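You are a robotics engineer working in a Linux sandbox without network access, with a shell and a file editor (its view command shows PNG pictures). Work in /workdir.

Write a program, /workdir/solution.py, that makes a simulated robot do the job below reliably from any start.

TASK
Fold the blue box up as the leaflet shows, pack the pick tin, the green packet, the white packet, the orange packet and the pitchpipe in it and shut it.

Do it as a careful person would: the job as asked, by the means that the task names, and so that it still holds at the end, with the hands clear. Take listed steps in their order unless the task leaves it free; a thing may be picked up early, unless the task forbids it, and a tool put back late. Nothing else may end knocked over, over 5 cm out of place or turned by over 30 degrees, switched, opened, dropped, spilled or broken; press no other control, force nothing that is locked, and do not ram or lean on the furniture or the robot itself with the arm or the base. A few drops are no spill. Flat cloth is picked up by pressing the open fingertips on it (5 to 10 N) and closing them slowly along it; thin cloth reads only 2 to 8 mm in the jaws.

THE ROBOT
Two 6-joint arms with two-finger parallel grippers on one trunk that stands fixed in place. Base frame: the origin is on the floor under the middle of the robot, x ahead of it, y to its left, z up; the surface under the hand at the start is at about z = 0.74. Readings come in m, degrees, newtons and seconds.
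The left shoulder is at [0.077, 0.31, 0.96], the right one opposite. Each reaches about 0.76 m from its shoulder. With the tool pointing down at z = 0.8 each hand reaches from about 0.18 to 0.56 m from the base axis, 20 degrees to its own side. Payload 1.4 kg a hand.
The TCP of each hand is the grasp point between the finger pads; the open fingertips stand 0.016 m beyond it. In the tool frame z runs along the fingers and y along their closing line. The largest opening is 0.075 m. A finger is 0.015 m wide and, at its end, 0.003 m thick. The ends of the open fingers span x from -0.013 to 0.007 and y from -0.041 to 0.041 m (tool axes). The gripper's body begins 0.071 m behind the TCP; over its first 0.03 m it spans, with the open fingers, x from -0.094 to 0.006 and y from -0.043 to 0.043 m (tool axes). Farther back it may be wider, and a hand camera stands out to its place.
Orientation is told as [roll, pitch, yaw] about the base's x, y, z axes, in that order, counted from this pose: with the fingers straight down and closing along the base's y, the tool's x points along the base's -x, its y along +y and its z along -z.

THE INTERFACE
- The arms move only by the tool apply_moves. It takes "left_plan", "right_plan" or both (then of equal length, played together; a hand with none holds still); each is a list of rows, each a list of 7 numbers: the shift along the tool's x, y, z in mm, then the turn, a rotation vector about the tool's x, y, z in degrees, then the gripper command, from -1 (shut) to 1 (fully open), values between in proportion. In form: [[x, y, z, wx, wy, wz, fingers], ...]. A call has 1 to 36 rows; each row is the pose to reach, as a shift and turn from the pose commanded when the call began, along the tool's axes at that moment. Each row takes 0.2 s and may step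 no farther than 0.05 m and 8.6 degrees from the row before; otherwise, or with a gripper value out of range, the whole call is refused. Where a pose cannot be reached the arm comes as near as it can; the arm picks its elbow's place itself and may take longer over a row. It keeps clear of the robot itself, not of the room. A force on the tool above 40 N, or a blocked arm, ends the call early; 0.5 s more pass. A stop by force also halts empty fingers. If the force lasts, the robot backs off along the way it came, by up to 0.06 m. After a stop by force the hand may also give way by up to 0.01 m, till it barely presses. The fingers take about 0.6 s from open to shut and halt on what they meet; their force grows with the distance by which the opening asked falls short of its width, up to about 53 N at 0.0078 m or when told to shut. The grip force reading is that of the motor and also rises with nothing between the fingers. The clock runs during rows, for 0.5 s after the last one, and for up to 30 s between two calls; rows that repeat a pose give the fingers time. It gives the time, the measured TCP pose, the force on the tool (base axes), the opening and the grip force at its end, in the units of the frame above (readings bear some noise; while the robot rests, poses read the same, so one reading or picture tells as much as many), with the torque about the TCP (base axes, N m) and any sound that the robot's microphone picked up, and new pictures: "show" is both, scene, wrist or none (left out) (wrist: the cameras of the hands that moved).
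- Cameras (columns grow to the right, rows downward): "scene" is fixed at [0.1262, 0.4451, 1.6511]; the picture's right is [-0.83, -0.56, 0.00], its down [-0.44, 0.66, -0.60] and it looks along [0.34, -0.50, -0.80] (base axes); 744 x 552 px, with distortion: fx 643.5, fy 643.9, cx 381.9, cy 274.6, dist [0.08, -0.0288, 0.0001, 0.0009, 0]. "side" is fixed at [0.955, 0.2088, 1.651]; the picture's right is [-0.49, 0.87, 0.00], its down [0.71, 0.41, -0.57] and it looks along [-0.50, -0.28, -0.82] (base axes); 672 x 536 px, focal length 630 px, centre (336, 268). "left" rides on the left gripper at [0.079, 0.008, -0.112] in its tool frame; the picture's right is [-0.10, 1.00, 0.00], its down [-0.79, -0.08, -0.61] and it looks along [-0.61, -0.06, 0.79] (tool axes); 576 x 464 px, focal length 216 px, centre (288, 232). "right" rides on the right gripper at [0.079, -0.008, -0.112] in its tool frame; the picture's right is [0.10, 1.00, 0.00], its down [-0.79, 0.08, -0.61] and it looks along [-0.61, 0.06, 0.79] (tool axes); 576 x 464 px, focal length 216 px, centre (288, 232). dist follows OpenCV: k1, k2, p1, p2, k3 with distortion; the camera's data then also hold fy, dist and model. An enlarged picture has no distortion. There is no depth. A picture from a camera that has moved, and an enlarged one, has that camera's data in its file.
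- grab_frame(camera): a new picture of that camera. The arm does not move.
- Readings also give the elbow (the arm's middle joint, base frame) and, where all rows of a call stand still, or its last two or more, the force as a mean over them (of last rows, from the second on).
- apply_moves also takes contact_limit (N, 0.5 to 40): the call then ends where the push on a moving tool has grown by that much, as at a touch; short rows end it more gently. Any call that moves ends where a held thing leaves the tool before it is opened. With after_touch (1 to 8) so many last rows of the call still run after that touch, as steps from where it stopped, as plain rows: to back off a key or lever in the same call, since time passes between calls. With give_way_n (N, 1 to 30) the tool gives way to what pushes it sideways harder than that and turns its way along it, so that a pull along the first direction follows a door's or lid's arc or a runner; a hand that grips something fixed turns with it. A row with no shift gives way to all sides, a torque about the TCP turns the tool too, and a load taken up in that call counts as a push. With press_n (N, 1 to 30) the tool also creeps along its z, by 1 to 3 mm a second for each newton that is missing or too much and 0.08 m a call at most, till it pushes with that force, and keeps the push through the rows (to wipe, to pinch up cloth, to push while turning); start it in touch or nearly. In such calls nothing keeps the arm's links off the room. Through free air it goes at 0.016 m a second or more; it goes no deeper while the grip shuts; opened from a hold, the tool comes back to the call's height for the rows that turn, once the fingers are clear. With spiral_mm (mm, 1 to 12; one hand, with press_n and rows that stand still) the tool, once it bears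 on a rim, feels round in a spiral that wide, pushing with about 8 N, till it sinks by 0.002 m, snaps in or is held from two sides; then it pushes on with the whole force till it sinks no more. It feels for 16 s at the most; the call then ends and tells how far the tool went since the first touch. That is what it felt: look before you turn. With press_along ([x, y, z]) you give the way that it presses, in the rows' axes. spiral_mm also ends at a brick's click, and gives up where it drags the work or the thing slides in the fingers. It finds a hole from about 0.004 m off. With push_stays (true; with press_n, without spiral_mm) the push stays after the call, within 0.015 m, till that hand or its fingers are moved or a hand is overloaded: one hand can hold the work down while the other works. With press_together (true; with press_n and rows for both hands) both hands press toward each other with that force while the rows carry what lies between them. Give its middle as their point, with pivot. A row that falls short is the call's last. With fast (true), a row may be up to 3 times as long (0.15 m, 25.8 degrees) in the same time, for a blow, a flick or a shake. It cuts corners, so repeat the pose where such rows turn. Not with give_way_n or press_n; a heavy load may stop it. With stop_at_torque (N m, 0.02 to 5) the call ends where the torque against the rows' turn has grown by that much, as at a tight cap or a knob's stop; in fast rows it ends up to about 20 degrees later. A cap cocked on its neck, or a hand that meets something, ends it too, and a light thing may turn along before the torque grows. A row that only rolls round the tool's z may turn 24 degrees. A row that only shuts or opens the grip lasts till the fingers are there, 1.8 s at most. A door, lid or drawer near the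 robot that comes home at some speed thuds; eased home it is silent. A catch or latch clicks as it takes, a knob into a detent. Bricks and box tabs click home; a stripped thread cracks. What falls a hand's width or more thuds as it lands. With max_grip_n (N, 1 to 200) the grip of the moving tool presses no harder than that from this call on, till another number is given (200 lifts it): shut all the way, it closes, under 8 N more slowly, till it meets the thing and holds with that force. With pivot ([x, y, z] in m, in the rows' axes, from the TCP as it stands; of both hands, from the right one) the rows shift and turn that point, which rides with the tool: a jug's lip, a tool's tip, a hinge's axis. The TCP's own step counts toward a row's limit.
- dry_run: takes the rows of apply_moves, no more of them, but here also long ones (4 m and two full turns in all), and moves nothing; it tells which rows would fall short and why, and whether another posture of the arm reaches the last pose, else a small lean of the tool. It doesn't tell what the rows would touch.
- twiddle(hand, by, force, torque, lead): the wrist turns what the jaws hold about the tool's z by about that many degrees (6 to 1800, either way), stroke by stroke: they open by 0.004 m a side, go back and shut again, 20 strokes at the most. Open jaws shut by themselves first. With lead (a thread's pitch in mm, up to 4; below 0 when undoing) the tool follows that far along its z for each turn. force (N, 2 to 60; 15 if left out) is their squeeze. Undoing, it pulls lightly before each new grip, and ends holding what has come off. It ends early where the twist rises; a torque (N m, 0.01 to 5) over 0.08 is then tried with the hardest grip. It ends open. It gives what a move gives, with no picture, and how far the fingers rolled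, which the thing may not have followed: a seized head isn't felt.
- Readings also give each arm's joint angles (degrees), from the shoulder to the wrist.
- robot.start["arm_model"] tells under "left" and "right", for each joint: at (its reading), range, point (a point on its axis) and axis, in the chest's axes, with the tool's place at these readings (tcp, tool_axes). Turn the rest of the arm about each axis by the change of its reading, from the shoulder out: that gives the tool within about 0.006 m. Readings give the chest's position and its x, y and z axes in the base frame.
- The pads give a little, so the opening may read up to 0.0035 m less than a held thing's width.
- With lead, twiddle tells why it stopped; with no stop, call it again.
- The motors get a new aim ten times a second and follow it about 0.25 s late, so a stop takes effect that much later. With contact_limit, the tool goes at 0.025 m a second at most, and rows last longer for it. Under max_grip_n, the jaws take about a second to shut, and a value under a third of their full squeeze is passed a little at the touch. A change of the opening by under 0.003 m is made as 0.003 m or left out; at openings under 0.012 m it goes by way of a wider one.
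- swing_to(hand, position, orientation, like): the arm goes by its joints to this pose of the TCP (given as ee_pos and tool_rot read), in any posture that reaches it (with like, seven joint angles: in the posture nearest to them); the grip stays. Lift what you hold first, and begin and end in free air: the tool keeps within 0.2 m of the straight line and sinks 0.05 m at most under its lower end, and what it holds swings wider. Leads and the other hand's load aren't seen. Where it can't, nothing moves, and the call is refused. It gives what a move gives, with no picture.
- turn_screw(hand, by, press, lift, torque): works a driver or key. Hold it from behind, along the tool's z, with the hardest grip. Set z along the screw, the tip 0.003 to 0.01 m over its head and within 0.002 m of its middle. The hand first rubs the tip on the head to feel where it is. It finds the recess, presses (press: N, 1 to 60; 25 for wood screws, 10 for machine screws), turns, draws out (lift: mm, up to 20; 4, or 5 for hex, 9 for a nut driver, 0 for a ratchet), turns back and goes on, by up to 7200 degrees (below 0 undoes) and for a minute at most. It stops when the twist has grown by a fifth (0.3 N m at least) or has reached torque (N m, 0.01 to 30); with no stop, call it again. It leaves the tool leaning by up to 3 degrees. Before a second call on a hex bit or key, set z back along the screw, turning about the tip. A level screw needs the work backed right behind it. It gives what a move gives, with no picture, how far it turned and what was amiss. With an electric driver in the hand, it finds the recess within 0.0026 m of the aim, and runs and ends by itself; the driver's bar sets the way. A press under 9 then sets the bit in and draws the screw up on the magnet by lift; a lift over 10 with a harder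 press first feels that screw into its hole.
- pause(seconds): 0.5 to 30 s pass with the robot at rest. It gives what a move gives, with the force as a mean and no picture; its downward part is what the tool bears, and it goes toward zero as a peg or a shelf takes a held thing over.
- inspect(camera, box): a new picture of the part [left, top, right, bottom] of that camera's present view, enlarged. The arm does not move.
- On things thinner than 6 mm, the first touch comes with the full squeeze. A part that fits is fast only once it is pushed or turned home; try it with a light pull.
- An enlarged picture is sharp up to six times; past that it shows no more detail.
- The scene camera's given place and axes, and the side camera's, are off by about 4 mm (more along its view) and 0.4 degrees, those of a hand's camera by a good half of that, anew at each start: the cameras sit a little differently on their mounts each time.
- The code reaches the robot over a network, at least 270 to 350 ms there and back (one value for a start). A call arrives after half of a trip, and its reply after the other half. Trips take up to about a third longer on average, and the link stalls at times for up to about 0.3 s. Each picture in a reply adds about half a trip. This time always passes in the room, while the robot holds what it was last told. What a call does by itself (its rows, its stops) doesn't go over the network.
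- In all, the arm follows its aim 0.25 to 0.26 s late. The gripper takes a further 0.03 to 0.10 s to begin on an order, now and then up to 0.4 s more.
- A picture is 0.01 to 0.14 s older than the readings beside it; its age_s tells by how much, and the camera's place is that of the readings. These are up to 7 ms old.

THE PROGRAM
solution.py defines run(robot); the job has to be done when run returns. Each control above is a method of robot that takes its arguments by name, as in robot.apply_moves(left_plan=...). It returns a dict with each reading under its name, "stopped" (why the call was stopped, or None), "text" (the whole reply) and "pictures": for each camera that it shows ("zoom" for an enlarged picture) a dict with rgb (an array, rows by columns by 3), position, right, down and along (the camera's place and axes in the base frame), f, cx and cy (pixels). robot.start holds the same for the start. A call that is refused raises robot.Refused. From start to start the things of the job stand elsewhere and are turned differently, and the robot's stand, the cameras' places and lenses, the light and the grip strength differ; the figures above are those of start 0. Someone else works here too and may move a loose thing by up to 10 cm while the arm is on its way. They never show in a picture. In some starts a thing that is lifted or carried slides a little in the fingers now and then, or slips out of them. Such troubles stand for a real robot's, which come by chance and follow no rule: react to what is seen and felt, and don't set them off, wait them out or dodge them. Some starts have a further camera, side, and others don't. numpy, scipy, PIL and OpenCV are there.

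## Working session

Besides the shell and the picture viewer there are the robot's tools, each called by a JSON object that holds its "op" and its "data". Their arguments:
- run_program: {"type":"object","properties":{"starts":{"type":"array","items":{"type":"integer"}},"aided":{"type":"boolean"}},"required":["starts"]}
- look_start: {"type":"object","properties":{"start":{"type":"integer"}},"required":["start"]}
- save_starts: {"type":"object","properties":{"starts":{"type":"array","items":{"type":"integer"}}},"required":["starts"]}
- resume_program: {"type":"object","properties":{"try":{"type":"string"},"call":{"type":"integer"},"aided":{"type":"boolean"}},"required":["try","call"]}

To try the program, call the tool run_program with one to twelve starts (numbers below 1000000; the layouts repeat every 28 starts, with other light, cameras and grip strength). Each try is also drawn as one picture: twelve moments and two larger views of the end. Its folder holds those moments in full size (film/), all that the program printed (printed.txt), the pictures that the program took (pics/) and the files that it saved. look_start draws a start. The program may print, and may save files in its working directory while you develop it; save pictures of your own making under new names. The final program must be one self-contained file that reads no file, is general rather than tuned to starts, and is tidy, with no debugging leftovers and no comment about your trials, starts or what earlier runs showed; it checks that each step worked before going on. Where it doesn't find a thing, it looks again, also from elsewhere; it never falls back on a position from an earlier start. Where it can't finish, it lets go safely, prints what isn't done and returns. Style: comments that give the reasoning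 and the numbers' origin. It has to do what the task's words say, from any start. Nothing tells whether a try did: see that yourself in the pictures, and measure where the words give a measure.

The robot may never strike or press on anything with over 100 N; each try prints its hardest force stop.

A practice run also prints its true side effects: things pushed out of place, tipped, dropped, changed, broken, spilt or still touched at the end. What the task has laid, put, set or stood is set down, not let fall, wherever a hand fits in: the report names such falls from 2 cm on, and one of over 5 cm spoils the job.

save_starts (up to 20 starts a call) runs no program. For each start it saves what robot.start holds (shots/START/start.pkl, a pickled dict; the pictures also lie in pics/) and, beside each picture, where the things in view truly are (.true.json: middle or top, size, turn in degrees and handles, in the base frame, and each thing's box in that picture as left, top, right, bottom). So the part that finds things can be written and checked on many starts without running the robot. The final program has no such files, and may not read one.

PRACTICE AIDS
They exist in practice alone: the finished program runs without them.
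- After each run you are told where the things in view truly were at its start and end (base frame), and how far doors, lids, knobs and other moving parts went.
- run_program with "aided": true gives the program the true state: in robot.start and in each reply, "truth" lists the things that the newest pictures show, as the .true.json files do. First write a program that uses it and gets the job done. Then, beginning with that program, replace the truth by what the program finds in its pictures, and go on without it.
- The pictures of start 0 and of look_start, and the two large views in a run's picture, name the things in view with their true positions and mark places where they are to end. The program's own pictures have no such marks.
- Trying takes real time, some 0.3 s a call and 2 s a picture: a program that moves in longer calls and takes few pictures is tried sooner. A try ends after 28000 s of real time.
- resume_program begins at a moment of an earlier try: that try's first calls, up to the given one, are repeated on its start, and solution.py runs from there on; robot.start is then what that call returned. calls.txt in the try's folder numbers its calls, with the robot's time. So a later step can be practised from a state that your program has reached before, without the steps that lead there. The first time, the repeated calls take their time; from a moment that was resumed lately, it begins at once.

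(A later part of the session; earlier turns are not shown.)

{"op": "run_program", "data": {"starts": [140,142,145,147,149,151,153,154,158,161,165,167], "aided": true}}

```text
start 140: the program ran to its end; ended at 812 s after 421 calls; force stops 0; side effects: none; picture: runs/105_start140/film.png
truly, at the start (base frame, m): blue box middle [0.43, -0.06, 0.741], turned -85.0 degrees; pick tin middle [0.619, 0.153, 0.748], turned -83.0 degrees; blue box inside top [0.432, -0.06, 0.743], turned -85.0 degrees; green packet middle [0.54, 0.152, 0.749], turned 97.0 degrees; white packet middle [0.37, 0.199, 0.748], turned 78.0 degrees; orange packet middle [0.446, -0.323, 0.75], turned 163.0 degrees; pitchpipe middle [0.589, -0.294, 0.748], turned -115.0 degrees; hand brush middle [0.405, 0.385, 0.889], turned -88.0 degrees; sponge middle [0.402, 0.675, 0.866]; sanding block middle [0.485, 0.675, 0.865], turned -84.0 degrees; maple blank middle [0.574, 0.57, 0.862], turned -90.0 degrees; blue box wall top middle [0.309, -0.071, 0.741], turned to -0.0 degrees (shut 90.0, open 0.0); blue box inner wall middle [0.282, -0.074, 0.741], turned to 0.0 degrees (shut 90.0, open 0.0); blue box front wall middle [0.336, -0.069, 0.741], turned to -0.0 degrees (shut 90.0, open 0.0); blue box right front ear middle [0.344, -0.178, 0.741], turned to -0.0 degrees (shut 90.0, open 0.0); blue box right side middle [0.441, -0.17, 0.741], turned to 0.0 degrees (shut 90.0, open 0.0)
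truly, at the end (base frame, m): blue box inside top [0.337, -0.089, 0.743], turned -91.0 degrees; blue box right lid wing middle [0.337, -0.171, 0.773], turned to 91.8 degrees (shut 90.0, open 0.0); blue box right side middle [0.334, -0.176, 0.765], turned to 89.3 degrees (shut 90.0, open 0.0); blue box wall top middle [0.267, -0.088, 0.788], turned to 90.8 degrees (shut 90.0, open 0.0); blue box lid middle [0.342, -0.089, 0.791], turned to 90.8 degrees (shut 90.0, open 0.0); blue box lid flap middle [0.275, -0.088, 0.774], turned to 88.4 degrees (shut 90.0, open 0.0); blue box front wall middle [0.263, -0.088, 0.765], turned to 89.4 degrees (shut 90.0, open 0.0); blue box back wall middle [0.408, -0.091, 0.765], turned to 87.2 degrees (shut 90.0, open 0.0); blue box left lid wing middle [0.34, -0.01, 0.773], turned to 98.3 degrees (shut 90.0, open 0.0); sponge middle [0.402, 0.675, 0.866]; blue box left side middle [0.337, -0.003, 0.765], turned to 89.3 degrees (shut 90.0, open 0.0); hand brush middle [0.405, 0.385, 0.889], turned -88.0 degrees; sanding block middle [0.485, 0.675, 0.865], turned -84.0 degrees
truly, parts that move: blue box wall top turns from 90 (shut) to 0 (open) degrees: -0 at the start, -0 to 95.8 on the way, 90.8 at the end; blue box inner wall turns from 90 (shut) to 0 (open) degrees: 0 at the start, 0 to 110.5 on the way, 88.4 at the end; blue box front wall turns from 90 (shut) to 0 (open) degrees: -0 at the start, -0 to 90.5 on the way, 89.4 at the end; blue box right front ear turns from 90 (shut) to 0 (open) degrees: -0 at the start, -30.8 to 158.7 on the way, 89.6 at the end; blue box right side turns from 90 (shut) to 0 (open) degrees: 0 at the start, 0 to 147.5 on the way, 89.3 at the end; blue box left side turns from 90 (shut) to 0 (open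) degrees: 0 at the start, 0 to 148.6 on the way, 89.3 at the end; blue box back wall turns from 90 (shut) to 0 (open) degrees: -0 at the start, -0.2 to 90.5 on the way, 87.2 at the end; blue box right back ear turns from 90 (shut) to 0 (open) degrees: 0 at the start, -30.7 to 162.1 on the way, 90.1 at the end
done

start 142: the program ran to its end; ended at 904 s after 452 calls; force stops 0; side effects: none; picture: runs/105_start142/film.png
truly, at the start (base frame, m): blue box middle [0.457, -0.178, 0.741], turned -120.0 degrees; pick tin middle [0.551, -0.007, 0.748], turned -179.0 degrees; blue box inside top [0.458, -0.179, 0.743], turned -120.0 degrees; green packet middle [0.338, 0.058, 0.749], turned 90.0 degrees; white packet middle [0.659, 0.038, 0.748], turned -165.0 degrees; orange packet middle [0.352, -0.345, 0.75], turned -32.0 degrees; pitchpipe middle [0.517, -0.411, 0.748], turned 57.0 degrees; hand brush middle [0.455, 0.335, 0.889], turned -88.0 degrees; blue box right front ear middle [0.317, -0.224, 0.741], turned to -0.0 degrees (shut 90.0, open 0.0); blue box right side middle [0.401, -0.273, 0.741], turned to 0.0 degrees (shut 90.0, open 0.0); blue box front wall middle [0.375, -0.13, 0.741], turned to -0.0 degrees (shut 90.0, open 0.0); blue box wall top middle [0.352, -0.116, 0.741], turned to -0.0 degrees (shut 90.0, open 0.0); blue box inner wall middle [0.329, -0.103, 0.741], turned to 0.0 degrees (shut 90.0, open 0.0); blue box right back ear middle [0.483, -0.321, 0.741], turned to 0.0 degrees (shut 90.0, open 0.0); sponge middle [0.452, 0.625, 0.866]; blue box back wall middle [0.539, -0.227, 0.741], turned to -0.0 degrees (shut 90.0, open 0.0)
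truly, at the end (base frame, m): blue box middle [0.354, -0.115, 0.741], turned -97.0 degrees; pick tin middle [0.404, -0.082, 0.751], turned 85.0 degrees; blue box inside top [0.356, -0.115, 0.743], turned -97.0 degrees; green packet middle [0.335, -0.063, 0.752], turned -6.0 degrees; white packet middle [0.335, -0.109, 0.751], turned 173.0 degrees; orange packet middle [0.326, -0.16, 0.753], turned -7.0 degrees; pitchpipe middle [0.389, -0.158, 0.751], turned 53.0 degrees; blue box right side middle [0.345, -0.201, 0.765], turned to 89.6 degrees (shut 90.0, open 0.0); blue box right lid wing middle [0.35, -0.196, 0.768], turned to 92.9 degrees (shut 90.0, open 0.0); blue box right front ear middle [0.28, -0.164, 0.765], turned to 89.6 degrees (shut 90.0, open 0.0); blue box wall top middle [0.286, -0.107, 0.788], turned to 93.6 degrees (shut 90.0, open 0.0); blue box lid middle [0.361, -0.116, 0.786], turned to 94.4 degrees (shut 90.0, open 0.0); blue box right back ear middle [0.416, -0.183, 0.765], turned to 89.4 degrees (shut 90.0, open 0.0); blue box front wall middle [0.283, -0.107, 0.765], turned to 89.4 degrees (shut 90.0, open 0.0); blue box inner wall middle [0.29, -0.108, 0.765], turned to 85.5 degrees (shut 90.0, open 0.0); blue box lid flap middle [0.295, -0.108, 0.765], turned to 85.2 degrees (shut 90.0, open 0.0)
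truly, parts that move: blue box right front ear turns from 90 (shut) to 0 (open) degrees: -0 at the start, -36.5 to 155.8 on the way, 89.6 at the end; blue box right side turns from 90 (shut) to 0 (open) degrees: 0 at the start, -0.1 to 148.9 on the way, 89.6 at the end; blue box front wall turns from 90 (shut) to 0 (open) degrees: -0 at the start, -0 to 90.5 on the way, 89.4 at the end; blue box wall top turns from 90 (shut) to 0 (open) degrees: -0 at the start, -0 to 96.4 on the way, 93.6 at the end; blue box inner wall turns from 90 (shut) to 0 (open) degrees: 0 at the start, 0 to 110 on the way, 85.5 at the end; blue box right back ear turns from 90 (shut) to 0 (open) degrees: 0 at the start, -36.4 to 160 on the way, 89.4 at the end; blue box back wall turns from 90 (shut) to 0 (open) degrees: -0 at the start, -0.2 to 90.5 on the way, 87.5 at the end; blue box left front ear turns from 90 (shut) to 0 (open) degrees: -0 at the start, -40.3 to 161.8 on the way, 89.6 at the end
done

start 145: the program ran to its end; ended at 810 s after 395 calls; force stops 0; side effects: none; picture: runs/105_start145/film.png
truly, at the start (base frame, m): blue box middle [0.445, -0.033, 0.741], turned -88.0 degrees; pick tin middle [0.483, 0.184, 0.748], turned -4.0 degrees; blue box inside top [0.447, -0.033, 0.743], turned -88.0 degrees; green packet middle [0.613, 0.202, 0.749], turned -117.0 degrees; white packet middle [0.4, 0.199, 0.748], turned -169.0 degrees; orange packet middle [0.45, -0.349, 0.75], turned -139.0 degrees; pitchpipe middle [0.604, -0.327, 0.748], turned 1.0 degrees; hand brush middle [0.405, 0.385, 0.889], turned -88.0 degrees; blue box right front ear middle [0.35, -0.145, 0.741], turned to -0.0 degrees (shut 90.0, open 0.0); sponge middle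 [0.402, 0.675, 0.866]; blue box inner wall middle [0.296, -0.036, 0.741], turned to 0.0 degrees (shut 90.0, open 0.0); blue box wall top middle [0.323, -0.036, 0.741], turned to -0.0 degrees (shut 90.0, open 0.0); blue box front wall middle [0.35, -0.035, 0.741], turned to -0.0 degrees (shut 90.0, open 0.0); blue box right side middle [0.448, -0.143, 0.741], turned to 0.0 degrees (shut 90.0, open 0.0); sanding block middle [0.485, 0.675, 0.865], turned -84.0 degrees; maple blank middle [0.574, 0.57, 0.862], turned -90.0 degrees
truly, at the end (base frame, m): blue box middle [0.34, -0.084, 0.741], turned -93.0 degrees; pick tin middle [0.379, -0.05, 0.751], turned -93.0 degrees; blue box inside top [0.341, -0.084, 0.743], turned -93.0 degrees; green packet middle [0.323, -0.034, 0.752], turned -4.0 degrees; white packet middle [0.4, 0.199, 0.748], turned -169.0 degrees; orange packet middle [0.45, -0.349, 0.75], turned -139.0 degrees; pitchpipe middle [0.604, -0.327, 0.748], turned 1.0 degrees; hand brush middle [0.405, 0.385, 0.889], turned -88.0 degrees; blue box left side middle [0.345, 0.002, 0.765], turned to 89.2 degrees (shut 90.0, open 0.0); blue box left back ear middle [0.411, -0.028, 0.765], turned to 90.5 degrees (shut 90.0, open 0.0); blue box left front ear middle [0.275, -0.023, 0.765], turned to 89.6 degrees (shut 90.0, open 0.0); blue box left lid wing middle [0.527, -0.015, 0.78], turned to 96.0 degrees (shut 90.0, open 0.0); blue box wall top middle [0.271, -0.08, 0.789], turned to 90.0 degrees (shut 90.0, open 0.0); blue box inner wall middle [0.275, -0.08, 0.765], turned to 89.1 degrees (shut 90.0, open 0.0); blue box back wall middle [0.434, -0.09, 0.746], turned to 11.0 degrees (shut 90.0, open 0.0); blue box front wall middle [0.268, -0.08, 0.765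], turned to 89.4 degrees (shut 90.0, open 0.0)
truly, parts that move: blue box right front ear turns from 90 (shut) to 0 (open) degrees: -0 at the start, -32.5 to 157.7 on the way, 89.6 at the end; blue box inner wall turns from 90 (shut) to 0 (open) degrees: 0 at the start, 0 to 110.6 on the way, 89.1 at the end; blue box wall top turns from 90 (shut) to 0 (open) degrees: -0 at the start, -0 to 94 on the way, 90 at the end; blue box front wall turns from 90 (shut) to 0 (open) degrees: -0 at the start, -0 to 90.5 on the way, 89.4 at the end; blue box right side turns from 90 (shut) to 0 (open) degrees: 0 at the start, -0.1 to 147.9 on the way, 89.5 at the end; blue box right back ear turns from 90 (shut) to 0 (open) degrees: 0 at the start, -32.4 to 162.2 on the way, 91.1 at the end; blue box left front ear turns from 90 (shut) to 0 (open) degrees: -0 at the start, -38.7 to 159.1 on the way, 89.6 at the end; blue box left side turns from 90 (shut) to 0 (open) degrees: 0 at the start, -0.1 to 149.5 on the way, 89.2 at the end
NOT DONE pack: could not pack all five things

start 147: the program ran to its end; ended at 961 s after 533 calls; force stops 0; side effects: none; picture: runs/105_start147/film.png
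truly, at the start (base frame, m): blue box middle [0.404, -0.213, 0.741], turned -75.0 degrees; pick tin middle [0.314, -0.007, 0.748], turned -144.0 degrees; blue box inside top [0.406, -0.213, 0.743], turned -75.0 degrees; green packet middle [0.399, -0.02, 0.749], turned -178.0 degrees; white packet middle [0.511, 0.041, 0.748], turned -38.0 degrees; orange packet middle [0.371, -0.473, 0.75], turned -128.0 degrees; pitchpipe middle [0.546, -0.389, 0.748], turned -28.0 degrees; hand brush middle [0.405, 0.285, 0.889], turned -88.0 degrees; blue box wall top middle [0.286, -0.245, 0.741], turned to -0.0 degrees (shut 90.0, open 0.0); blue box inner wall middle [0.261, -0.252, 0.741], turned to -0.0 degrees (shut 90.0, open 0.0); blue box front wall middle [0.312, -0.238, 0.741], turned to -0.0 degrees (shut 90.0, open 0.0); blue box right front ear middle [0.339, -0.345, 0.741], turned to -0.0 degrees (shut 90.0, open 0.0); sponge middle [0.402, 0.575, 0.866]; blue box left front ear middle [0.281, -0.133, 0.741], turned to -0.0 degrees (shut 90.0, open 0.0); blue box right side middle [0.433, -0.32, 0.741], turned to 0.0 degrees (shut 90.0, open 0.0); blue box left side middle [0.375, -0.107, 0.741], turned to 0.0 degrees (shut 90.0, open 0.0)
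truly, at the end (base frame, m): blue box inside top [0.345, -0.149, 0.743], turned -91.0 degrees; blue box right lid wing middle [0.346, -0.231, 0.772], turned to 89.7 degrees (shut 90.0, open 0.0); blue box right side middle [0.342, -0.236, 0.765], turned to 89.4 degrees (shut 90.0, open 0.0); blue box wall top middle [0.274, -0.148, 0.789], turned to 90.5 degrees (shut 90.0, open 0.0); sponge middle [0.402, 0.575, 0.866]; blue box lid middle [0.35, -0.149, 0.79], turned to 91.4 degrees (shut 90.0, open 0.0); blue box lid flap middle [0.283, -0.148, 0.772], turned to 87.9 degrees (shut 90.0, open 0.0); blue box front wall middle [0.271, -0.148, 0.765], turned to 89.4 degrees (shut 90.0, open 0.0); blue box inner wall middle [0.278, -0.148, 0.765], turned to 88.6 degrees (shut 90.0, open 0.0); blue box back wall middle [0.416, -0.15, 0.765], turned to 87.2 degrees (shut 90.0, open 0.0); blue box left lid wing middle [0.348, -0.069, 0.772], turned to 95.7 degrees (shut 90.0, open 0.0); sanding block middle [0.485, 0.575, 0.865], turned -84.0 degrees; blue box left side middle [0.344, -0.062, 0.765], turned to 89.4 degrees (shut 90.0, open 0.0); hand brush middle [0.405, 0.285, 0.889], turned -88.0 degrees
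truly, parts that move: blue box wall top turns from 90 (shut) to 0 (open) degrees: -0 at the start, -0 to 90.8 on the way, 90.5 at the end; blue box inner wall turns from 90 (shut) to 0 (open) degrees: -0 at the start, -0 to 111.7 on the way, 88.6 at the end; blue box front wall turns from 90 (shut) to 0 (open) degrees: -0 at the start, -0 to 90.5 on the way, 89.4 at the end; blue box right front ear turns from 90 (shut) to 0 (open) degrees: -0 at the start, -27.9 to 157.7 on the way, 89.6 at the end; blue box left front ear turns from 90 (shut) to 0 (open) degrees: -0 at the start, -30.7 to 161.1 on the way, 89.6 at the end; blue box right side turns from 90 (shut) to 0 (open) degrees: 0 at the start, 0 to 146.7 on the way, 89.4 at the end; blue box left side turns from 90 (shut) to 0 (open) degrees: 0 at the start, -0.1 to 147.5 on the way, 89.4 at the end; blue box back wall turns from 90 (shut) to 0 (open) degrees: -0 at the start, -0 to 90.5 on the way, 87.2 at the end
done

start 149: the program ran to its end; ended at 826 s after 456 calls; force stops 0; side effects: none; picture: runs/105_start149/film.png
truly, at the start (base frame, m): blue box middle [0.388, -0.119, 0.741], turned -107.0 degrees; pick tin middle [0.601, 0.138, 0.748], turned 115.0 degrees; blue box inside top [0.39, -0.119, 0.743], turned -107.0 degrees; green packet middle [0.31, 0.117, 0.749], turned 75.0 degrees; white packet middle [0.408, 0.072, 0.748], turned 3.0 degrees; orange packet middle [0.278, -0.396, 0.75], turned 168.0 degrees; pitchpipe middle [0.369, -0.325, 0.748], turned 62.0 degrees; hand brush middle [0.355, 0.335, 0.889], turned -88.0 degrees; maple blank middle [0.524, 0.52, 0.862], turned -90.0 degrees; sponge middle [0.352, 0.625, 0.866]; sanding block middle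 [0.435, 0.625, 0.865], turned -84.0 degrees; blue box right side middle [0.355, -0.224, 0.741], turned to 0.0 degrees (shut 90.0, open 0.0); blue box right front ear middle [0.262, -0.195, 0.741], turned to -0.0 degrees (shut 90.0, open 0.0); blue box right back ear middle [0.446, -0.252, 0.741], turned to 0.0 degrees (shut 90.0, open 0.0); blue box front wall middle [0.297, -0.09, 0.741], turned to -0.0 degrees (shut 90.0, open 0.0); blue box wall top middle [0.271, -0.082, 0.741], turned to -0.0 degrees (shut 90.0, open 0.0)
truly, at the end (base frame, m): blue box inside top [0.352, -0.12, 0.743], turned -91.0 degrees; blue box right lid wing middle [0.353, -0.202, 0.771], turned to 91.0 degrees (shut 90.0, open 0.0); blue box right side middle [0.349, -0.207, 0.765], turned to 89.3 degrees (shut 90.0, open 0.0); sponge middle [0.352, 0.625, 0.866]; blue box wall top middle [0.282, -0.119, 0.789], turned to 90.3 degrees (shut 90.0, open 0.0); blue box lid middle [0.358, -0.121, 0.789], turned to 92.2 degrees (shut 90.0, open 0.0); blue box lid flap middle [0.29, -0.119, 0.77], turned to 87.3 degrees (shut 90.0, open 0.0); blue box front wall middle [0.279, -0.119, 0.765], turned to 89.4 degrees (shut 90.0, open 0.0); blue box inner wall middle [0.286, -0.119, 0.765], turned to 88.9 degrees (shut 90.0, open 0.0); blue box back wall middle [0.423, -0.122, 0.765], turned to 87.3 degrees (shut 90.0, open 0.0); hand brush middle [0.355, 0.335, 0.889], turned -88.0 degrees; sanding block middle [0.435, 0.625, 0.865], turned -84.0 degrees; blue box left lid wing middle [0.356, -0.04, 0.771], turned to 93.8 degrees (shut 90.0, open 0.0); blue box left side middle [0.352, -0.034, 0.765], turned to 89.3 degrees (shut 90.0, open 0.0); blue box left back ear middle [0.42, -0.062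, 0.765], turned to 89.4 degrees (shut 90.0, open 0.0); maple blank middle [0.524, 0.52, 0.862], turned -90.0 degrees
truly, parts that move: blue box right side turns from 90 (shut) to 0 (open) degrees: 0 at the start, -0.1 to 147.4 on the way, 89.3 at the end; blue box right front ear turns from 90 (shut) to 0 (open) degrees: -0 at the start, -30.1 to 157.4 on the way, 89.6 at the end; blue box right back ear turns from 90 (shut) to 0 (open) degrees: 0 at the start, -30.1 to 162.3 on the way, 89.7 at the end; blue box front wall turns from 90 (shut) to 0 (open) degrees: -0 at the start, -0 to 90.5 on the way, 89.4 at the end; blue box wall top turns from 90 (shut) to 0 (open) degrees: -0 at the start, -0 to 96.4 on the way, 90.3 at the end; blue box inner wall turns from 90 (shut) to 0 (open) degrees: 0 at the start, 0 to 109.4 on the way, 88.9 at the end; blue box back wall turns from 90 (shut) to 0 (open) degrees: -0 at the start, -0.4 to 90.5 on the way, 87.3 at the end; blue box left front ear turns from 90 (shut) to 0 (open) degrees: -0 at the start, -34.1 to 158.3 on the way, 89.6 at the end
done

start 151: the program ran to its end; ended at 842 s after 452 calls; force stops 0; side effects: none; picture: runs/105_start151/film.png
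truly, at the start (base frame, m): blue box middle [0.414, -0.181, 0.741], turned -69.0 degrees; pick tin middle [0.624, 0.051, 0.748], turned -172.0 degrees; blue box inside top [0.415, -0.18, 0.743], turned -69.0 degrees; green packet middle [0.371, 0.124, 0.749], turned 178.0 degrees; white packet middle [0.463, 0.113, 0.748], turned 70.0 degrees; orange packet middle [0.404, -0.422, 0.75], turned -158.0 degrees; pitchpipe middle [0.541, -0.381, 0.748], turned 156.0 degrees; blue box front wall middle [0.325, -0.215, 0.741], turned to -0.0 degrees (shut 90.0, open 0.0); blue box wall top middle [0.3, -0.225, 0.741], turned to -0.0 degrees (shut 90.0, open 0.0); blue box inner wall middle [0.275, -0.235, 0.741], turned to 0.0 degrees (shut 90.0, open 0.0); blue box right front ear middle [0.363, -0.319, 0.741], turned to -0.0 degrees (shut 90.0, open 0.0); blue box left front ear middle [0.283, -0.114, 0.741], turned to -0.0 degrees (shut 90.0, open 0.0); blue box left side middle [0.374, -0.078, 0.741], turned to 0.0 degrees (shut 90.0, open 0.0); blue box right side middle [0.454, -0.283, 0.741], turned to 0.0 degrees (shut 90.0, open 0.0); blue box left back ear middle [0.462, -0.044, 0.741], turned to 0.0 degrees (shut 90.0, open 0.0); blue box back wall middle [0.502, -0.146, 0.741], turned to -0.0 degrees (shut 90.0, open 0.0)
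truly, at the end (base frame, m): blue box inside top [0.339, -0.118, 0.743], turned -94.0 degrees; blue box right lid wing middle [0.337, -0.198, 0.771], turned to 95.2 degrees (shut 90.0, open 0.0); blue box right side middle [0.332, -0.204, 0.765], turned to 89.3 degrees (shut 90.0, open 0.0); blue box wall top middle [0.269, -0.113, 0.788], turned to 91.4 degrees (shut 90.0, open 0.0); blue box lid middle [0.345, -0.118, 0.789], turned to 92.4 degrees (shut 90.0, open 0.0); blue box lid flap middle [0.278, -0.113, 0.77], turned to 87.2 degrees (shut 90.0, open 0.0); blue box front wall middle [0.266, -0.113, 0.765], turned to 89.4 degrees (shut 90.0, open 0.0); blue box inner wall middle [0.273, -0.113, 0.765], turned to 87.8 degrees (shut 90.0, open 0.0); sponge middle [0.402, 0.625, 0.866]; blue box back wall middle [0.41, -0.122, 0.765], turned to 87.3 degrees (shut 90.0, open 0.0); blue box left lid wing middle [0.347, -0.038, 0.771], turned to 97.9 degrees (shut 90.0, open 0.0); hand brush middle [0.405, 0.335, 0.889], turned -88.0 degrees; blue box left back ear middle [0.41, -0.062, 0.765], turned to 89.4 degrees (shut 90.0, open 0.0); blue box left side middle [0.343, -0.031, 0.765], turned to 89.3 degrees (shut 90.0, open 0.0); sanding block middle [0.485, 0.625, 0.865], turned -84.0 degrees
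truly, parts that move: blue box front wall turns from 90 (shut) to 0 (open) degrees: -0 at the start, -0 to 90.6 on the way, 89.4 at the end; blue box wall top turns from 90 (shut) to 0 (open) degrees: -0 at the start, -0 to 95.4 on the way, 91.4 at the end; blue box inner wall turns from 90 (shut) to 0 (open) degrees: 0 at the start, 0 to 110.7 on the way, 87.8 at the end; blue box right front ear turns from 90 (shut) to 0 (open) degrees: -0 at the start, -33.2 to 154.9 on the way, 89.6 at the end; blue box left front ear turns from 90 (shut) to 0 (open) degrees: -0 at the start, -30.1 to 159 on the way, 89.6 at the end; blue box left side turns from 90 (shut) to 0 (open) degrees: 0 at the start, -0.1 to 147.3 on the way, 89.3 at the end; blue box right side turns from 90 (shut) to 0 (open) degrees: 0 at the start, 0 to 148.1 on the way, 89.3 at the end; blue box left back ear turns from 90 (shut) to 0 (open) degrees: 0 at the start, -30 to 157 on the way, 89.4 at the end
done

start 153: the program ran to its end; ended at 934 s after 455 calls; force stops 0; side effects: none; picture: runs/105_start153/film.png
truly, at the start (base frame, m): blue box middle [0.414, -0.221, 0.741], turned -102.0 degrees; pick tin middle [0.296, 0.083, 0.748], turned -151.0 degrees; blue box inside top [0.416, -0.221, 0.743], turned -102.0 degrees; green packet middle [0.434, 0.068, 0.749], turned -38.0 degrees; white packet middle [0.564, 0.088, 0.748], turned -156.0 degrees; orange packet middle [0.306, -0.413, 0.75], turned 160.0 degrees; pitchpipe middle [0.421, -0.441, 0.748], turned 162.0 degrees; blue box left front ear middle [0.342, -0.093, 0.741], turned to -0.0 degrees (shut 90.0, open 0.0); blue box inner wall middle [0.269, -0.19, 0.741], turned to -0.0 degrees (shut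 90.0, open 0.0); blue box wall top middle [0.294, -0.195, 0.741], turned to -0.0 degrees (shut 90.0, open 0.0); blue box right front ear middle [0.296, -0.308, 0.741], turned to -0.0 degrees (shut 90.0, open 0.0); blue box front wall middle [0.321, -0.201, 0.741], turned to -0.0 degrees (shut 90.0, open 0.0); blue box left side middle [0.437, -0.113, 0.741], turned to 0.0 degrees (shut 90.0, open 0.0); blue box right side middle [0.391, -0.328, 0.741], turned to 0.0 degrees (shut 90.0, open 0.0); hand brush middle [0.405, 0.285, 0.889], turned -88.0 degrees; blue box left back ear middle [0.529, -0.133, 0.741], turned to 0.0 degrees (shut 90.0, open 0.0)
truly, at the end (base frame, m): blue box middle [0.33, -0.129, 0.741], turned -95.0 degrees; pick tin middle [0.372, -0.097, 0.751], turned -95.0 degrees; blue box inside top [0.332, -0.129, 0.743], turned -95.0 degrees; green packet middle [0.312, -0.077, 0.752], turned -6.0 degrees; white packet middle [0.309, -0.126, 0.751], turned 174.0 degrees; orange packet middle [0.302, -0.175, 0.753], turned 175.0 degrees; pitchpipe middle [0.363, -0.173, 0.751], turned 158.0 degrees; blue box right lid wing middle [0.327, -0.211, 0.772], turned to 91.2 degrees (shut 90.0, open 0.0); blue box right side middle [0.323, -0.216, 0.765], turned to 89.4 degrees (shut 90.0, open 0.0); blue box right front ear middle [0.257, -0.181, 0.765], turned to 89.6 degrees (shut 90.0, open 0.0); blue box wall top middle [0.262, -0.123, 0.788], turned to 92.1 degrees (shut 90.0, open 0.0); sponge middle [0.402, 0.575, 0.866]; blue box right back ear middle [0.393, -0.195, 0.765], turned to 90.1 degrees (shut 90.0, open 0.0); blue box lid middle [0.337, -0.13, 0.79], turned to 91.5 degrees (shut 90.0, open 0.0); blue box lid flap middle [0.27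, -0.124, 0.772], turned to 87.9 degrees (shut 90.0, open 0.0); blue box inner wall middle [0.266, -0.124, 0.765], turned to 87.1 degrees (shut 90.0, open 0.0)
truly, parts that move: blue box left front ear turns from 90 (shut) to 0 (open) degrees: -0 at the start, -48.6 to 160.3 on the way, 89.6 at the end; blue box inner wall turns from 90 (shut) to 0 (open) degrees: -0 at the start, -0 to 111.1 on the way, 87.1 at the end; blue box wall top turns from 90 (shut) to 0 (open) degrees: -0 at the start, -0 to 95.8 on the way, 92.1 at the end; blue box right front ear turns from 90 (shut) to 0 (open) degrees: -0 at the start, -40.4 to 155.3 on the way, 89.6 at the end; blue box front wall turns from 90 (shut) to 0 (open) degrees: -0 at the start, -0 to 90.5 on the way, 89.4 at the end; blue box left side turns from 90 (shut) to 0 (open) degrees: 0 at the start, -0.1 to 152.1 on the way, 90.5 at the end; blue box right side turns from 90 (shut) to 0 (open) degrees: 0 at the start, 0 to 149.9 on the way, 89.4 at the end; blue box left back ear turns from 90 (shut) to 0 (open) degrees: 0 at the start, -48.5 to 164.1 on the way, 90.6 at the end
done

start 154: the program ran to its end; ended at 803 s after 404 calls; force stops 0; side effects: none; picture: runs/105_start154/film.png
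truly, at the start (base frame, m): blue box middle [0.358, -0.112, 0.741], turned -93.0 degrees; pick tin middle [0.248, 0.092, 0.748], turned 151.0 degrees; blue box inside top [0.36, -0.112, 0.743], turned -93.0 degrees; green packet middle [0.358, 0.139, 0.749], turned -30.0 degrees; white packet middle [0.453, 0.061, 0.748], turned 152.0 degrees; orange packet middle [0.415, -0.332, 0.75], turned 127.0 degrees; pitchpipe middle [0.535, -0.394, 0.748], turned 1.0 degrees; blue box left front ear middle [0.267, 0.004, 0.741], turned to -0.0 degrees (shut 90.0, open 0.0); blue box left side middle [0.364, -0.002, 0.741], turned to 0.0 degrees (shut 90.0, open 0.0); blue box front wall middle [0.263, -0.106, 0.741], turned to -0.0 degrees (shut 90.0, open 0.0); blue box wall top middle [0.236, -0.105, 0.741], turned to -0.0 degrees (shut 90.0, open 0.0); blue box inner wall middle [0.21, -0.104, 0.741], turned to -0.0 degrees (shut 90.0, open 0.0); blue box right side middle [0.352, -0.222, 0.741], turned to 0.0 degrees (shut 90.0, open 0.0); blue box right front ear middle [0.255, -0.216, 0.741], turned to -0.0 degrees (shut 90.0, open 0.0); blue box left back ear middle [0.459, -0.007, 0.741], turned to 0.0 degrees (shut 90.0, open 0.0); blue box right back ear middle [0.447, -0.226, 0.741], turned to 0.0 degrees (shut 90.0, open 0.0)
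truly, at the end (base frame, m): blue box middle [0.34, -0.115, 0.741], turned -92.0 degrees; pick tin middle [0.382, -0.079, 0.751], turned 89.0 degrees; blue box inside top [0.341, -0.115, 0.743], turned -92.0 degrees; green packet middle [0.319, -0.066, 0.752], turned -5.0 degrees; white packet middle [0.318, -0.115, 0.751], turned 177.0 degrees; orange packet middle [0.314, -0.165, 0.753], turned 177.0 degrees; pitchpipe middle [0.376, -0.157, 0.751], turned -2.0 degrees; blue box right lid wing middle [0.34, -0.197, 0.773], turned to 90.2 degrees (shut 90.0, open 0.0); blue box right side middle [0.336, -0.202, 0.765], turned to 89.3 degrees (shut 90.0, open 0.0); blue box right front ear middle [0.269, -0.17, 0.765], turned to 89.6 degrees (shut 90.0, open 0.0); blue box wall top middle [0.271, -0.112, 0.789], turned to 90.4 degrees (shut 90.0, open 0.0); sponge middle [0.352, 0.625, 0.866]; blue box lid middle [0.347, -0.115, 0.791], turned to 90.6 degrees (shut 90.0, open 0.0); blue box lid flap middle [0.28, -0.113, 0.775], turned to 88.6 degrees (shut 90.0, open 0.0); blue box right back ear middle [0.406, -0.178, 0.765], turned to 89.6 degrees (shut 90.0, open 0.0); blue box inner wall middle [0.275, -0.113, 0.765], turned to 88.7 degrees (shut 90.0, open 0.0)
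truly, parts that move: blue box left front ear turns from 90 (shut) to 0 (open) degrees: -0 at the start, -34.1 to 159.8 on the way, 89.6 at the end; blue box left side turns from 90 (shut) to 0 (open) degrees: 0 at the start, -0.1 to 148.4 on the way, 89.3 at the end; blue box front wall turns from 90 (shut) to 0 (open) degrees: -0 at the start, -0 to 90.5 on the way, 89.4 at the end; blue box wall top turns from 90 (shut) to 0 (open) degrees: -0 at the start, -0 to 96.3 on the way, 90.4 at the end; blue box inner wall turns from 90 (shut) to 0 (open) degrees: -0 at the start, -0 to 111.2 on the way, 88.7 at the end; blue box right side turns from 90 (shut) to 0 (open) degrees: 0 at the start, 0 to 147.4 on the way, 89.3 at the end; blue box right front ear turns from 90 (shut) to 0 (open) degrees: -0 at the start, -30.3 to 156.8 on the way, 89.6 at the end; blue box left back ear turns from 90 (shut) to 0 (open) degrees: 0 at the start, -34.1 to 159.9 on the way, 89.4 at the end
done

start 158: the program ran to its end; ended at 927 s after 516 calls; force stops 0; side effects: none; picture: runs/105_start158/film.png
truly, at the start (base frame, m): blue box middle [0.426, -0.065, 0.741], turned -126.0 degrees; pick tin middle [0.342, 0.171, 0.748], turned -163.0 degrees; blue box inside top [0.428, -0.066, 0.743], turned -126.0 degrees; green packet middle [0.486, 0.168, 0.749], turned -6.0 degrees; white packet middle [0.607, 0.096, 0.748], turned 68.0 degrees; orange packet middle [0.31, -0.222, 0.75], turned 9.0 degrees; pitchpipe middle [0.471, -0.353, 0.748], turned 143.0 degrees; hand brush middle [0.405, 0.385, 0.889], turned -88.0 degrees; blue box right side middle [0.362, -0.155, 0.741], turned to 0.0 degrees (shut 90.0, open 0.0); blue box right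 back ear middle [0.439, -0.21, 0.741], turned to 0.0 degrees (shut 90.0, open 0.0); blue box right front ear middle [0.283, -0.098, 0.741], turned to -0.0 degrees (shut 90.0, open 0.0); blue box back wall middle [0.504, -0.121, 0.741], turned to -0.0 degrees (shut 90.0, open 0.0); sponge middle [0.402, 0.675, 0.866]; blue box front wall middle [0.349, -0.01, 0.741], turned to -0.0 degrees (shut 90.0, open 0.0); blue box right lid wing middle [0.521, -0.256, 0.741], turned to 0.0 degrees (shut 90.0, open 0.0); blue box wall top middle [0.327, 0.006, 0.741], turned to -0.0 degrees (shut 90.0, open 0.0)
truly, at the end (base frame, m): blue box inside top [0.334, -0.094, 0.743], turned -91.0 degrees; blue box right lid wing middle [0.335, -0.176, 0.77], turned to 89.1 degrees (shut 90.0, open 0.0); blue box right side middle [0.33, -0.181, 0.765], turned to 89.6 degrees (shut 90.0, open 0.0); blue box wall top middle [0.264, -0.093, 0.788], turned to 91.0 degrees (shut 90.0, open 0.0); blue box lid middle [0.339, -0.094, 0.788], turned to 93.1 degrees (shut 90.0, open 0.0); blue box lid flap middle [0.272, -0.093, 0.768], turned to 86.5 degrees (shut 90.0, open 0.0); blue box front wall middle [0.26, -0.093, 0.765], turned to 89.4 degrees (shut 90.0, open 0.0); blue box inner wall middle [0.267, -0.093, 0.765], turned to 88.1 degrees (shut 90.0, open 0.0); blue box back wall middle [0.405, -0.095, 0.765], turned to 87.5 degrees (shut 90.0, open 0.0); blue box left lid wing middle [0.338, -0.014, 0.77], turned to 96.5 degrees (shut 90.0, open 0.0); blue box left side middle [0.334, -0.007, 0.765], turned to 89.6 degrees (shut 90.0, open 0.0); blue box left back ear middle [0.401, -0.035, 0.765], turned to 90.6 degrees (shut 90.0, open 0.0); sponge middle [0.402, 0.675, 0.866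]; hand brush middle [0.405, 0.385, 0.889], turned -88.0 degrees; sanding block middle [0.485, 0.675, 0.865], turned -84.0 degrees
truly, parts that move: blue box right side turns from 90 (shut) to 0 (open) degrees: 0 at the start, -0.1 to 147.2 on the way, 89.6 at the end; blue box right back ear turns from 90 (shut) to 0 (open) degrees: 0 at the start, -29.4 to 163.7 on the way, 90.6 at the end; blue box right front ear turns from 90 (shut) to 0 (open) degrees: -0 at the start, -29.5 to 157.6 on the way, 89.6 at the end; blue box back wall turns from 90 (shut) to 0 (open) degrees: -0 at the start, -0.1 to 90.6 on the way, 87.5 at the end; blue box front wall turns from 90 (shut) to 0 (open) degrees: -0 at the start, -0 to 90.6 on the way, 89.4 at the end; blue box right lid wing turns from 90 (shut) to 0 (open) degrees: 0 at the start, 0 to 157.2 on the way, 89.1 at the end; blue box wall top turns from 90 (shut) to 0 (open) degrees: -0 at the start, -0 to 95.2 on the way, 91 at the end; blue box inner wall turns from 90 (shut) to 0 (open) degrees: 0 at the start, 0 to 109.8 on the way, 88.1 at the end
done

start 161: the program ran to its end; ended at 974 s after 522 calls; force stops 2, the hardest at 40 N; side effects: none; picture: runs/105_start161/film.png
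truly, at the start (base frame, m): blue box middle [0.457, -0.124, 0.741], turned -106.0 degrees; pick tin middle [0.37, 0.152, 0.748], turned -33.0 degrees; blue box inside top [0.459, -0.125, 0.743], turned -106.0 degrees; green packet middle [0.638, 0.002, 0.749], turned 37.0 degrees; white packet middle [0.669, 0.127, 0.748], turned 93.0 degrees; orange packet middle [0.323, -0.283, 0.75], turned 78.0 degrees; pitchpipe middle [0.409, -0.353, 0.748], turned -73.0 degrees; hand brush middle [0.405, 0.385, 0.889], turned -88.0 degrees; blue box right front ear middle [0.333, -0.203, 0.741], turned to -0.0 degrees (shut 90.0, open 0.0); blue box inner wall middle [0.314, -0.083, 0.741], turned to 0.0 degrees (shut 90.0, open 0.0); blue box wall top middle [0.34, -0.09, 0.741], turned to -0.0 degrees (shut 90.0, open 0.0); sponge middle [0.402, 0.675, 0.866]; blue box front wall middle [0.366, -0.098, 0.741], turned to -0.0 degrees (shut 90.0, open 0.0); blue box right side middle [0.426, -0.23, 0.741], turned to 0.0 degrees (shut 90.0, open 0.0); sanding block middle [0.485, 0.675, 0.865], turned -84.0 degrees; maple blank middle [0.574, 0.57, 0.862], turned -90.0 degrees
truly, at the end (base frame, m): blue box middle [0.377, -0.076, 0.741], turned -94.0 degrees; blue box inside top [0.378, -0.077, 0.743], turned -94.0 degrees; orange packet middle [0.336, -0.122, 0.753], turned -4.0 degrees; blue box wall top middle [0.308, -0.072, 0.788], turned to 91.4 degrees (shut 90.0, open 0.0); blue box lid flap middle [0.317, -0.072, 0.783], turned to 90.5 degrees (shut 90.0, open 0.0); blue box lid middle [0.385, -0.077, 0.795], turned to 87.4 degrees (shut 90.0, open 0.0); blue box right lid wing middle [0.374, -0.159, 0.778], turned to 88.8 degrees (shut 90.0, open 0.0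); blue box front wall middle [0.305, -0.072, 0.765], turned to 89.4 degrees (shut 90.0, open 0.0); blue box inner wall middle [0.312, -0.072, 0.765], turned to 87.7 degrees (shut 90.0, open 0.0); blue box right side middle [0.371, -0.163, 0.765], turned to 89.3 degrees (shut 90.0, open 0.0); blue box left lid wing middle [0.385, 0.004, 0.778], turned to 94.4 degrees (shut 90.0, open 0.0); blue box back wall middle [0.45, -0.081, 0.765], turned to 86.8 degrees (shut 90.0, open 0.0); blue box left side middle [0.383, 0.01, 0.765], turned to 89.3 degrees (shut 90.0, open 0.0); sponge middle [0.402, 0.675, 0.866]; hand brush middle [0.405, 0.385, 0.889], turned -88.0 degrees; sanding block middle [0.485, 0.675, 0.865], turned -84.0 degrees
truly, parts that move: blue box right front ear turns from 90 (shut) to 0 (open) degrees: -0 at the start, -34.9 to 155.1 on the way, 89.6 at the end; blue box inner wall turns from 90 (shut) to 0 (open) degrees: 0 at the start, 0 to 110.2 on the way, 87.7 at the end; blue box wall top turns from 90 (shut) to 0 (open) degrees: -0 at the start, -0 to 96.4 on the way, 91.4 at the end; blue box front wall turns from 90 (shut) to 0 (open) degrees: -0 at the start, -0 to 90.6 on the way, 89.4 at the end; blue box right side turns from 90 (shut) to 0 (open) degrees: 0 at the start, -0.1 to 148.4 on the way, 89.3 at the end; blue box right back ear turns from 90 (shut) to 0 (open) degrees: 0 at the start, -34.8 to 161.6 on the way, 89.3 at the end; blue box left front ear turns from 90 (shut) to 0 (open) degrees: -0 at the start, -32.6 to 159.7 on the way, 89.6 at the end; blue box left side turns from 90 (shut) to 0 (open) degrees: 0 at the start, -0.1 to 148 on the way, 89.3 at the end
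NOT DONE shut: could not shut the lid

start 165: the program ran to its end; ended at 805 s after 392 calls; force stops 0; side effects: none; picture: runs/105_start165/film.png
truly, at the start (base frame, m): blue box middle [0.388, -0.14, 0.741], turned -70.0 degrees; pick tin middle [0.54, 0.153, 0.748], turned 110.0 degrees; blue box inside top [0.39, -0.14, 0.743], turned -70.0 degrees; green packet middle [0.622, 0.075, 0.749], turned -95.0 degrees; white packet middle [0.395, 0.075, 0.748], turned 52.0 degrees; orange packet middle [0.486, -0.364, 0.75], turned 164.0 degrees; pitchpipe middle [0.328, -0.418, 0.748], turned -157.0 degrees; hand brush middle [0.405, 0.335, 0.889], turned -88.0 degrees; blue box right front ear middle [0.333, -0.277, 0.741], turned to -0.0 degrees (shut 90.0, open 0.0); sponge middle [0.402, 0.625, 0.866]; blue box front wall middle [0.299, -0.172, 0.741], turned to -0.0 degrees (shut 90.0, open 0.0); blue box wall top middle [0.273, -0.181, 0.741], turned to -0.0 degrees (shut 90.0, open 0.0); blue box inner wall middle [0.248, -0.19, 0.741], turned to -0.0 degrees (shut 90.0, open 0.0); blue box right side middle [0.425, -0.244, 0.741], turned to 0.0 degrees (shut 90.0, open 0.0); sanding block middle [0.485, 0.625, 0.865], turned -84.0 degrees; blue box left front ear middle [0.26, -0.069, 0.741], turned to -0.0 degrees (shut 90.0, open 0.0)
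truly, at the end (base frame, m): blue box middle [0.359, -0.112, 0.741], turned -92.0 degrees; pick tin middle [0.406, -0.077, 0.751], turned 87.0 degrees; blue box inside top [0.361, -0.112, 0.743], turned -92.0 degrees; green packet middle [0.34, -0.061, 0.752], turned 177.0 degrees; white packet middle [0.337, -0.108, 0.751], turned -3.0 degrees; orange packet middle [0.333, -0.159, 0.753], turned 178.0 degrees; pitchpipe middle [0.391, -0.154, 0.751], turned -69.0 degrees; blue box right lid wing middle [0.36, -0.194, 0.77], turned to 89.9 degrees (shut 90.0, open 0.0); blue box right side middle [0.355, -0.198, 0.765], turned to 89.4 degrees (shut 90.0, open 0.0); blue box right front ear middle [0.288, -0.166, 0.765], turned to 89.6 degrees (shut 90.0, open 0.0); blue box wall top middle [0.291, -0.109, 0.788], turned to 91.3 degrees (shut 90.0, open 0.0); blue box lid middle [0.366, -0.112, 0.788], turned to 92.8 degrees (shut 90.0, open 0.0); blue box lid flap middle [0.299, -0.109, 0.769], turned to 86.8 degrees (shut 90.0, open 0.0); blue box right back ear middle [0.425, -0.175, 0.765], turned to 89.5 degrees (shut 90.0, open 0.0); blue box front wall middle [0.287, -0.108, 0.765], turned to 89.4 degrees (shut 90.0, open 0.0); blue box inner wall middle [0.294, -0.109, 0.765], turned to 87.8 degrees (shut 90.0, open 0.0)
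truly, parts that move: blue box right front ear turns from 90 (shut) to 0 (open) degrees: -0 at the start, -27.9 to 154.6 on the way, 89.6 at the end; blue box front wall turns from 90 (shut) to 0 (open) degrees: -0 at the start, -0 to 90.5 on the way, 89.4 at the end; blue box wall top turns from 90 (shut) to 0 (open) degrees: -0 at the start, -0 to 94.7 on the way, 91.3 at the end; blue box inner wall turns from 90 (shut) to 0 (open) degrees: -0 at the start, -0 to 110.5 on the way, 87.8 at the end; blue box right side turns from 90 (shut) to 0 (open) degrees: 0 at the start, 0 to 146.8 on the way, 89.4 at the end; blue box left front ear turns from 90 (shut) to 0 (open) degrees: -0 at the start, -29.8 to 159.7 on the way, 89.6 at the end; blue box right back ear turns from 90 (shut) to 0 (open) degrees: 0 at the start, -27.9 to 160.4 on the way, 89.5 at the end; blue box back wall turns from 90 (shut) to 0 (open) degrees: -0 at the start, -0.1 to 90.5 on the way, 87.3 at the end
done

start 167: the program ran to its end; ended at 924 s after 484 calls; force stops 0; side effects: none; picture: runs/105_start167/film.png
truly, at the start (base frame, m): blue box middle [0.339, -0.17, 0.741], turned -110.0 degrees; pick tin middle [0.481, 0.092, 0.748], turned -95.0 degrees; blue box inside top [0.341, -0.17, 0.743], turned -110.0 degrees; green packet middle [0.257, 0.094, 0.749], turned -136.0 degrees; white packet middle [0.392, 0.116, 0.748], turned -97.0 degrees; orange packet middle [0.252, -0.343, 0.75], turned 56.0 degrees; pitchpipe middle [0.489, -0.418, 0.748], turned 145.0 degrees; hand brush middle [0.355, 0.285, 0.889], turned -88.0 degrees; sponge middle [0.352, 0.575, 0.866]; sanding block middle [0.435, 0.575, 0.865], turned -84.0 degrees; maple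 blank middle [0.524, 0.47, 0.862], turned -90.0 degrees; blue box right side middle [0.301, -0.273, 0.741], turned to 0.0 degrees (shut 90.0, open 0.0); blue box right front ear middle [0.209, -0.239, 0.741], turned to -0.0 degrees (shut 90.0, open 0.0); blue box right back ear middle [0.389, -0.306, 0.741], turned to 0.0 degrees (shut 90.0, open 0.0); blue box front wall middle [0.25, -0.137, 0.741], turned to -0.0 degrees (shut 90.0, open 0.0); blue box back wall middle [0.428, -0.203, 0.741], turned to -0.0 degrees (shut 90.0, open 0.0)
truly, at the end (base frame, m): blue box inside top [0.344, -0.141, 0.743], turned -94.0 degrees; sponge middle [0.352, 0.575, 0.866]; blue box right lid wing middle [0.341, -0.223, 0.771], turned to 89.8 degrees (shut 90.0, open 0.0); blue box right side middle [0.337, -0.228, 0.765], turned to 89.4 degrees (shut 90.0, open 0.0); blue box wall top middle [0.274, -0.137, 0.788], turned to 91.8 degrees (shut 90.0, open 0.0); blue box lid middle [0.35, -0.142, 0.789], turned to 92.0 degrees (shut 90.0, open 0.0); blue box lid flap middle [0.283, -0.137, 0.771], turned to 87.5 degrees (shut 90.0, open 0.0); blue box front wall middle [0.271, -0.137, 0.765], turned to 89.4 degrees (shut 90.0, open 0.0); sanding block middle [0.435, 0.575, 0.865], turned -84.0 degrees; blue box back wall middle [0.415, -0.146, 0.765], turned to 87.4 degrees (shut 90.0, open 0.0); hand brush middle [0.355, 0.285, 0.889], turned -88.0 degrees; blue box left lid wing middle [0.352, -0.062, 0.772], turned to 98.4 degrees (shut 90.0, open 0.0); blue box left side middle [0.348, -0.055, 0.765], turned to 89.7 degrees (shut 90.0, open 0.0); maple blank middle [0.524, 0.47, 0.862], turned -90.0 degrees
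truly, parts that move: blue box right side turns from 90 (shut) to 0 (open) degrees: 0 at the start, 0 to 147 on the way, 89.4 at the end; blue box right front ear turns from 90 (shut) to 0 (open) degrees: -0 at the start, -28.7 to 155.8 on the way, 89.6 at the end; blue box right back ear turns from 90 (shut) to 0 (open) degrees: 0 at the start, -28.6 to 162.7 on the way, 90.6 at the end; blue box front wall turns from 90 (shut) to 0 (open) degrees: -0 at the start, -0 to 90.5 on the way, 89.4 at the end; blue box back wall turns from 90 (shut) to 0 (open) degrees: -0 at the start, -0.1 to 90.6 on the way, 87.4 at the end; blue box lid turns from 90 (shut) to 0 (open) degrees: -0 at the start, -0.9 to 92 on the way, 92 at the end; blue box right lid wing turns from 90 (shut) to 0 (open) degrees: 0 at the start, 0 to 158.3 on the way, 89.8 at the end; blue box wall top turns from 90 (shut) to 0 (open) degrees: -0 at the start, -0 to 92.5 on the way, 91.8 at the end
done
```

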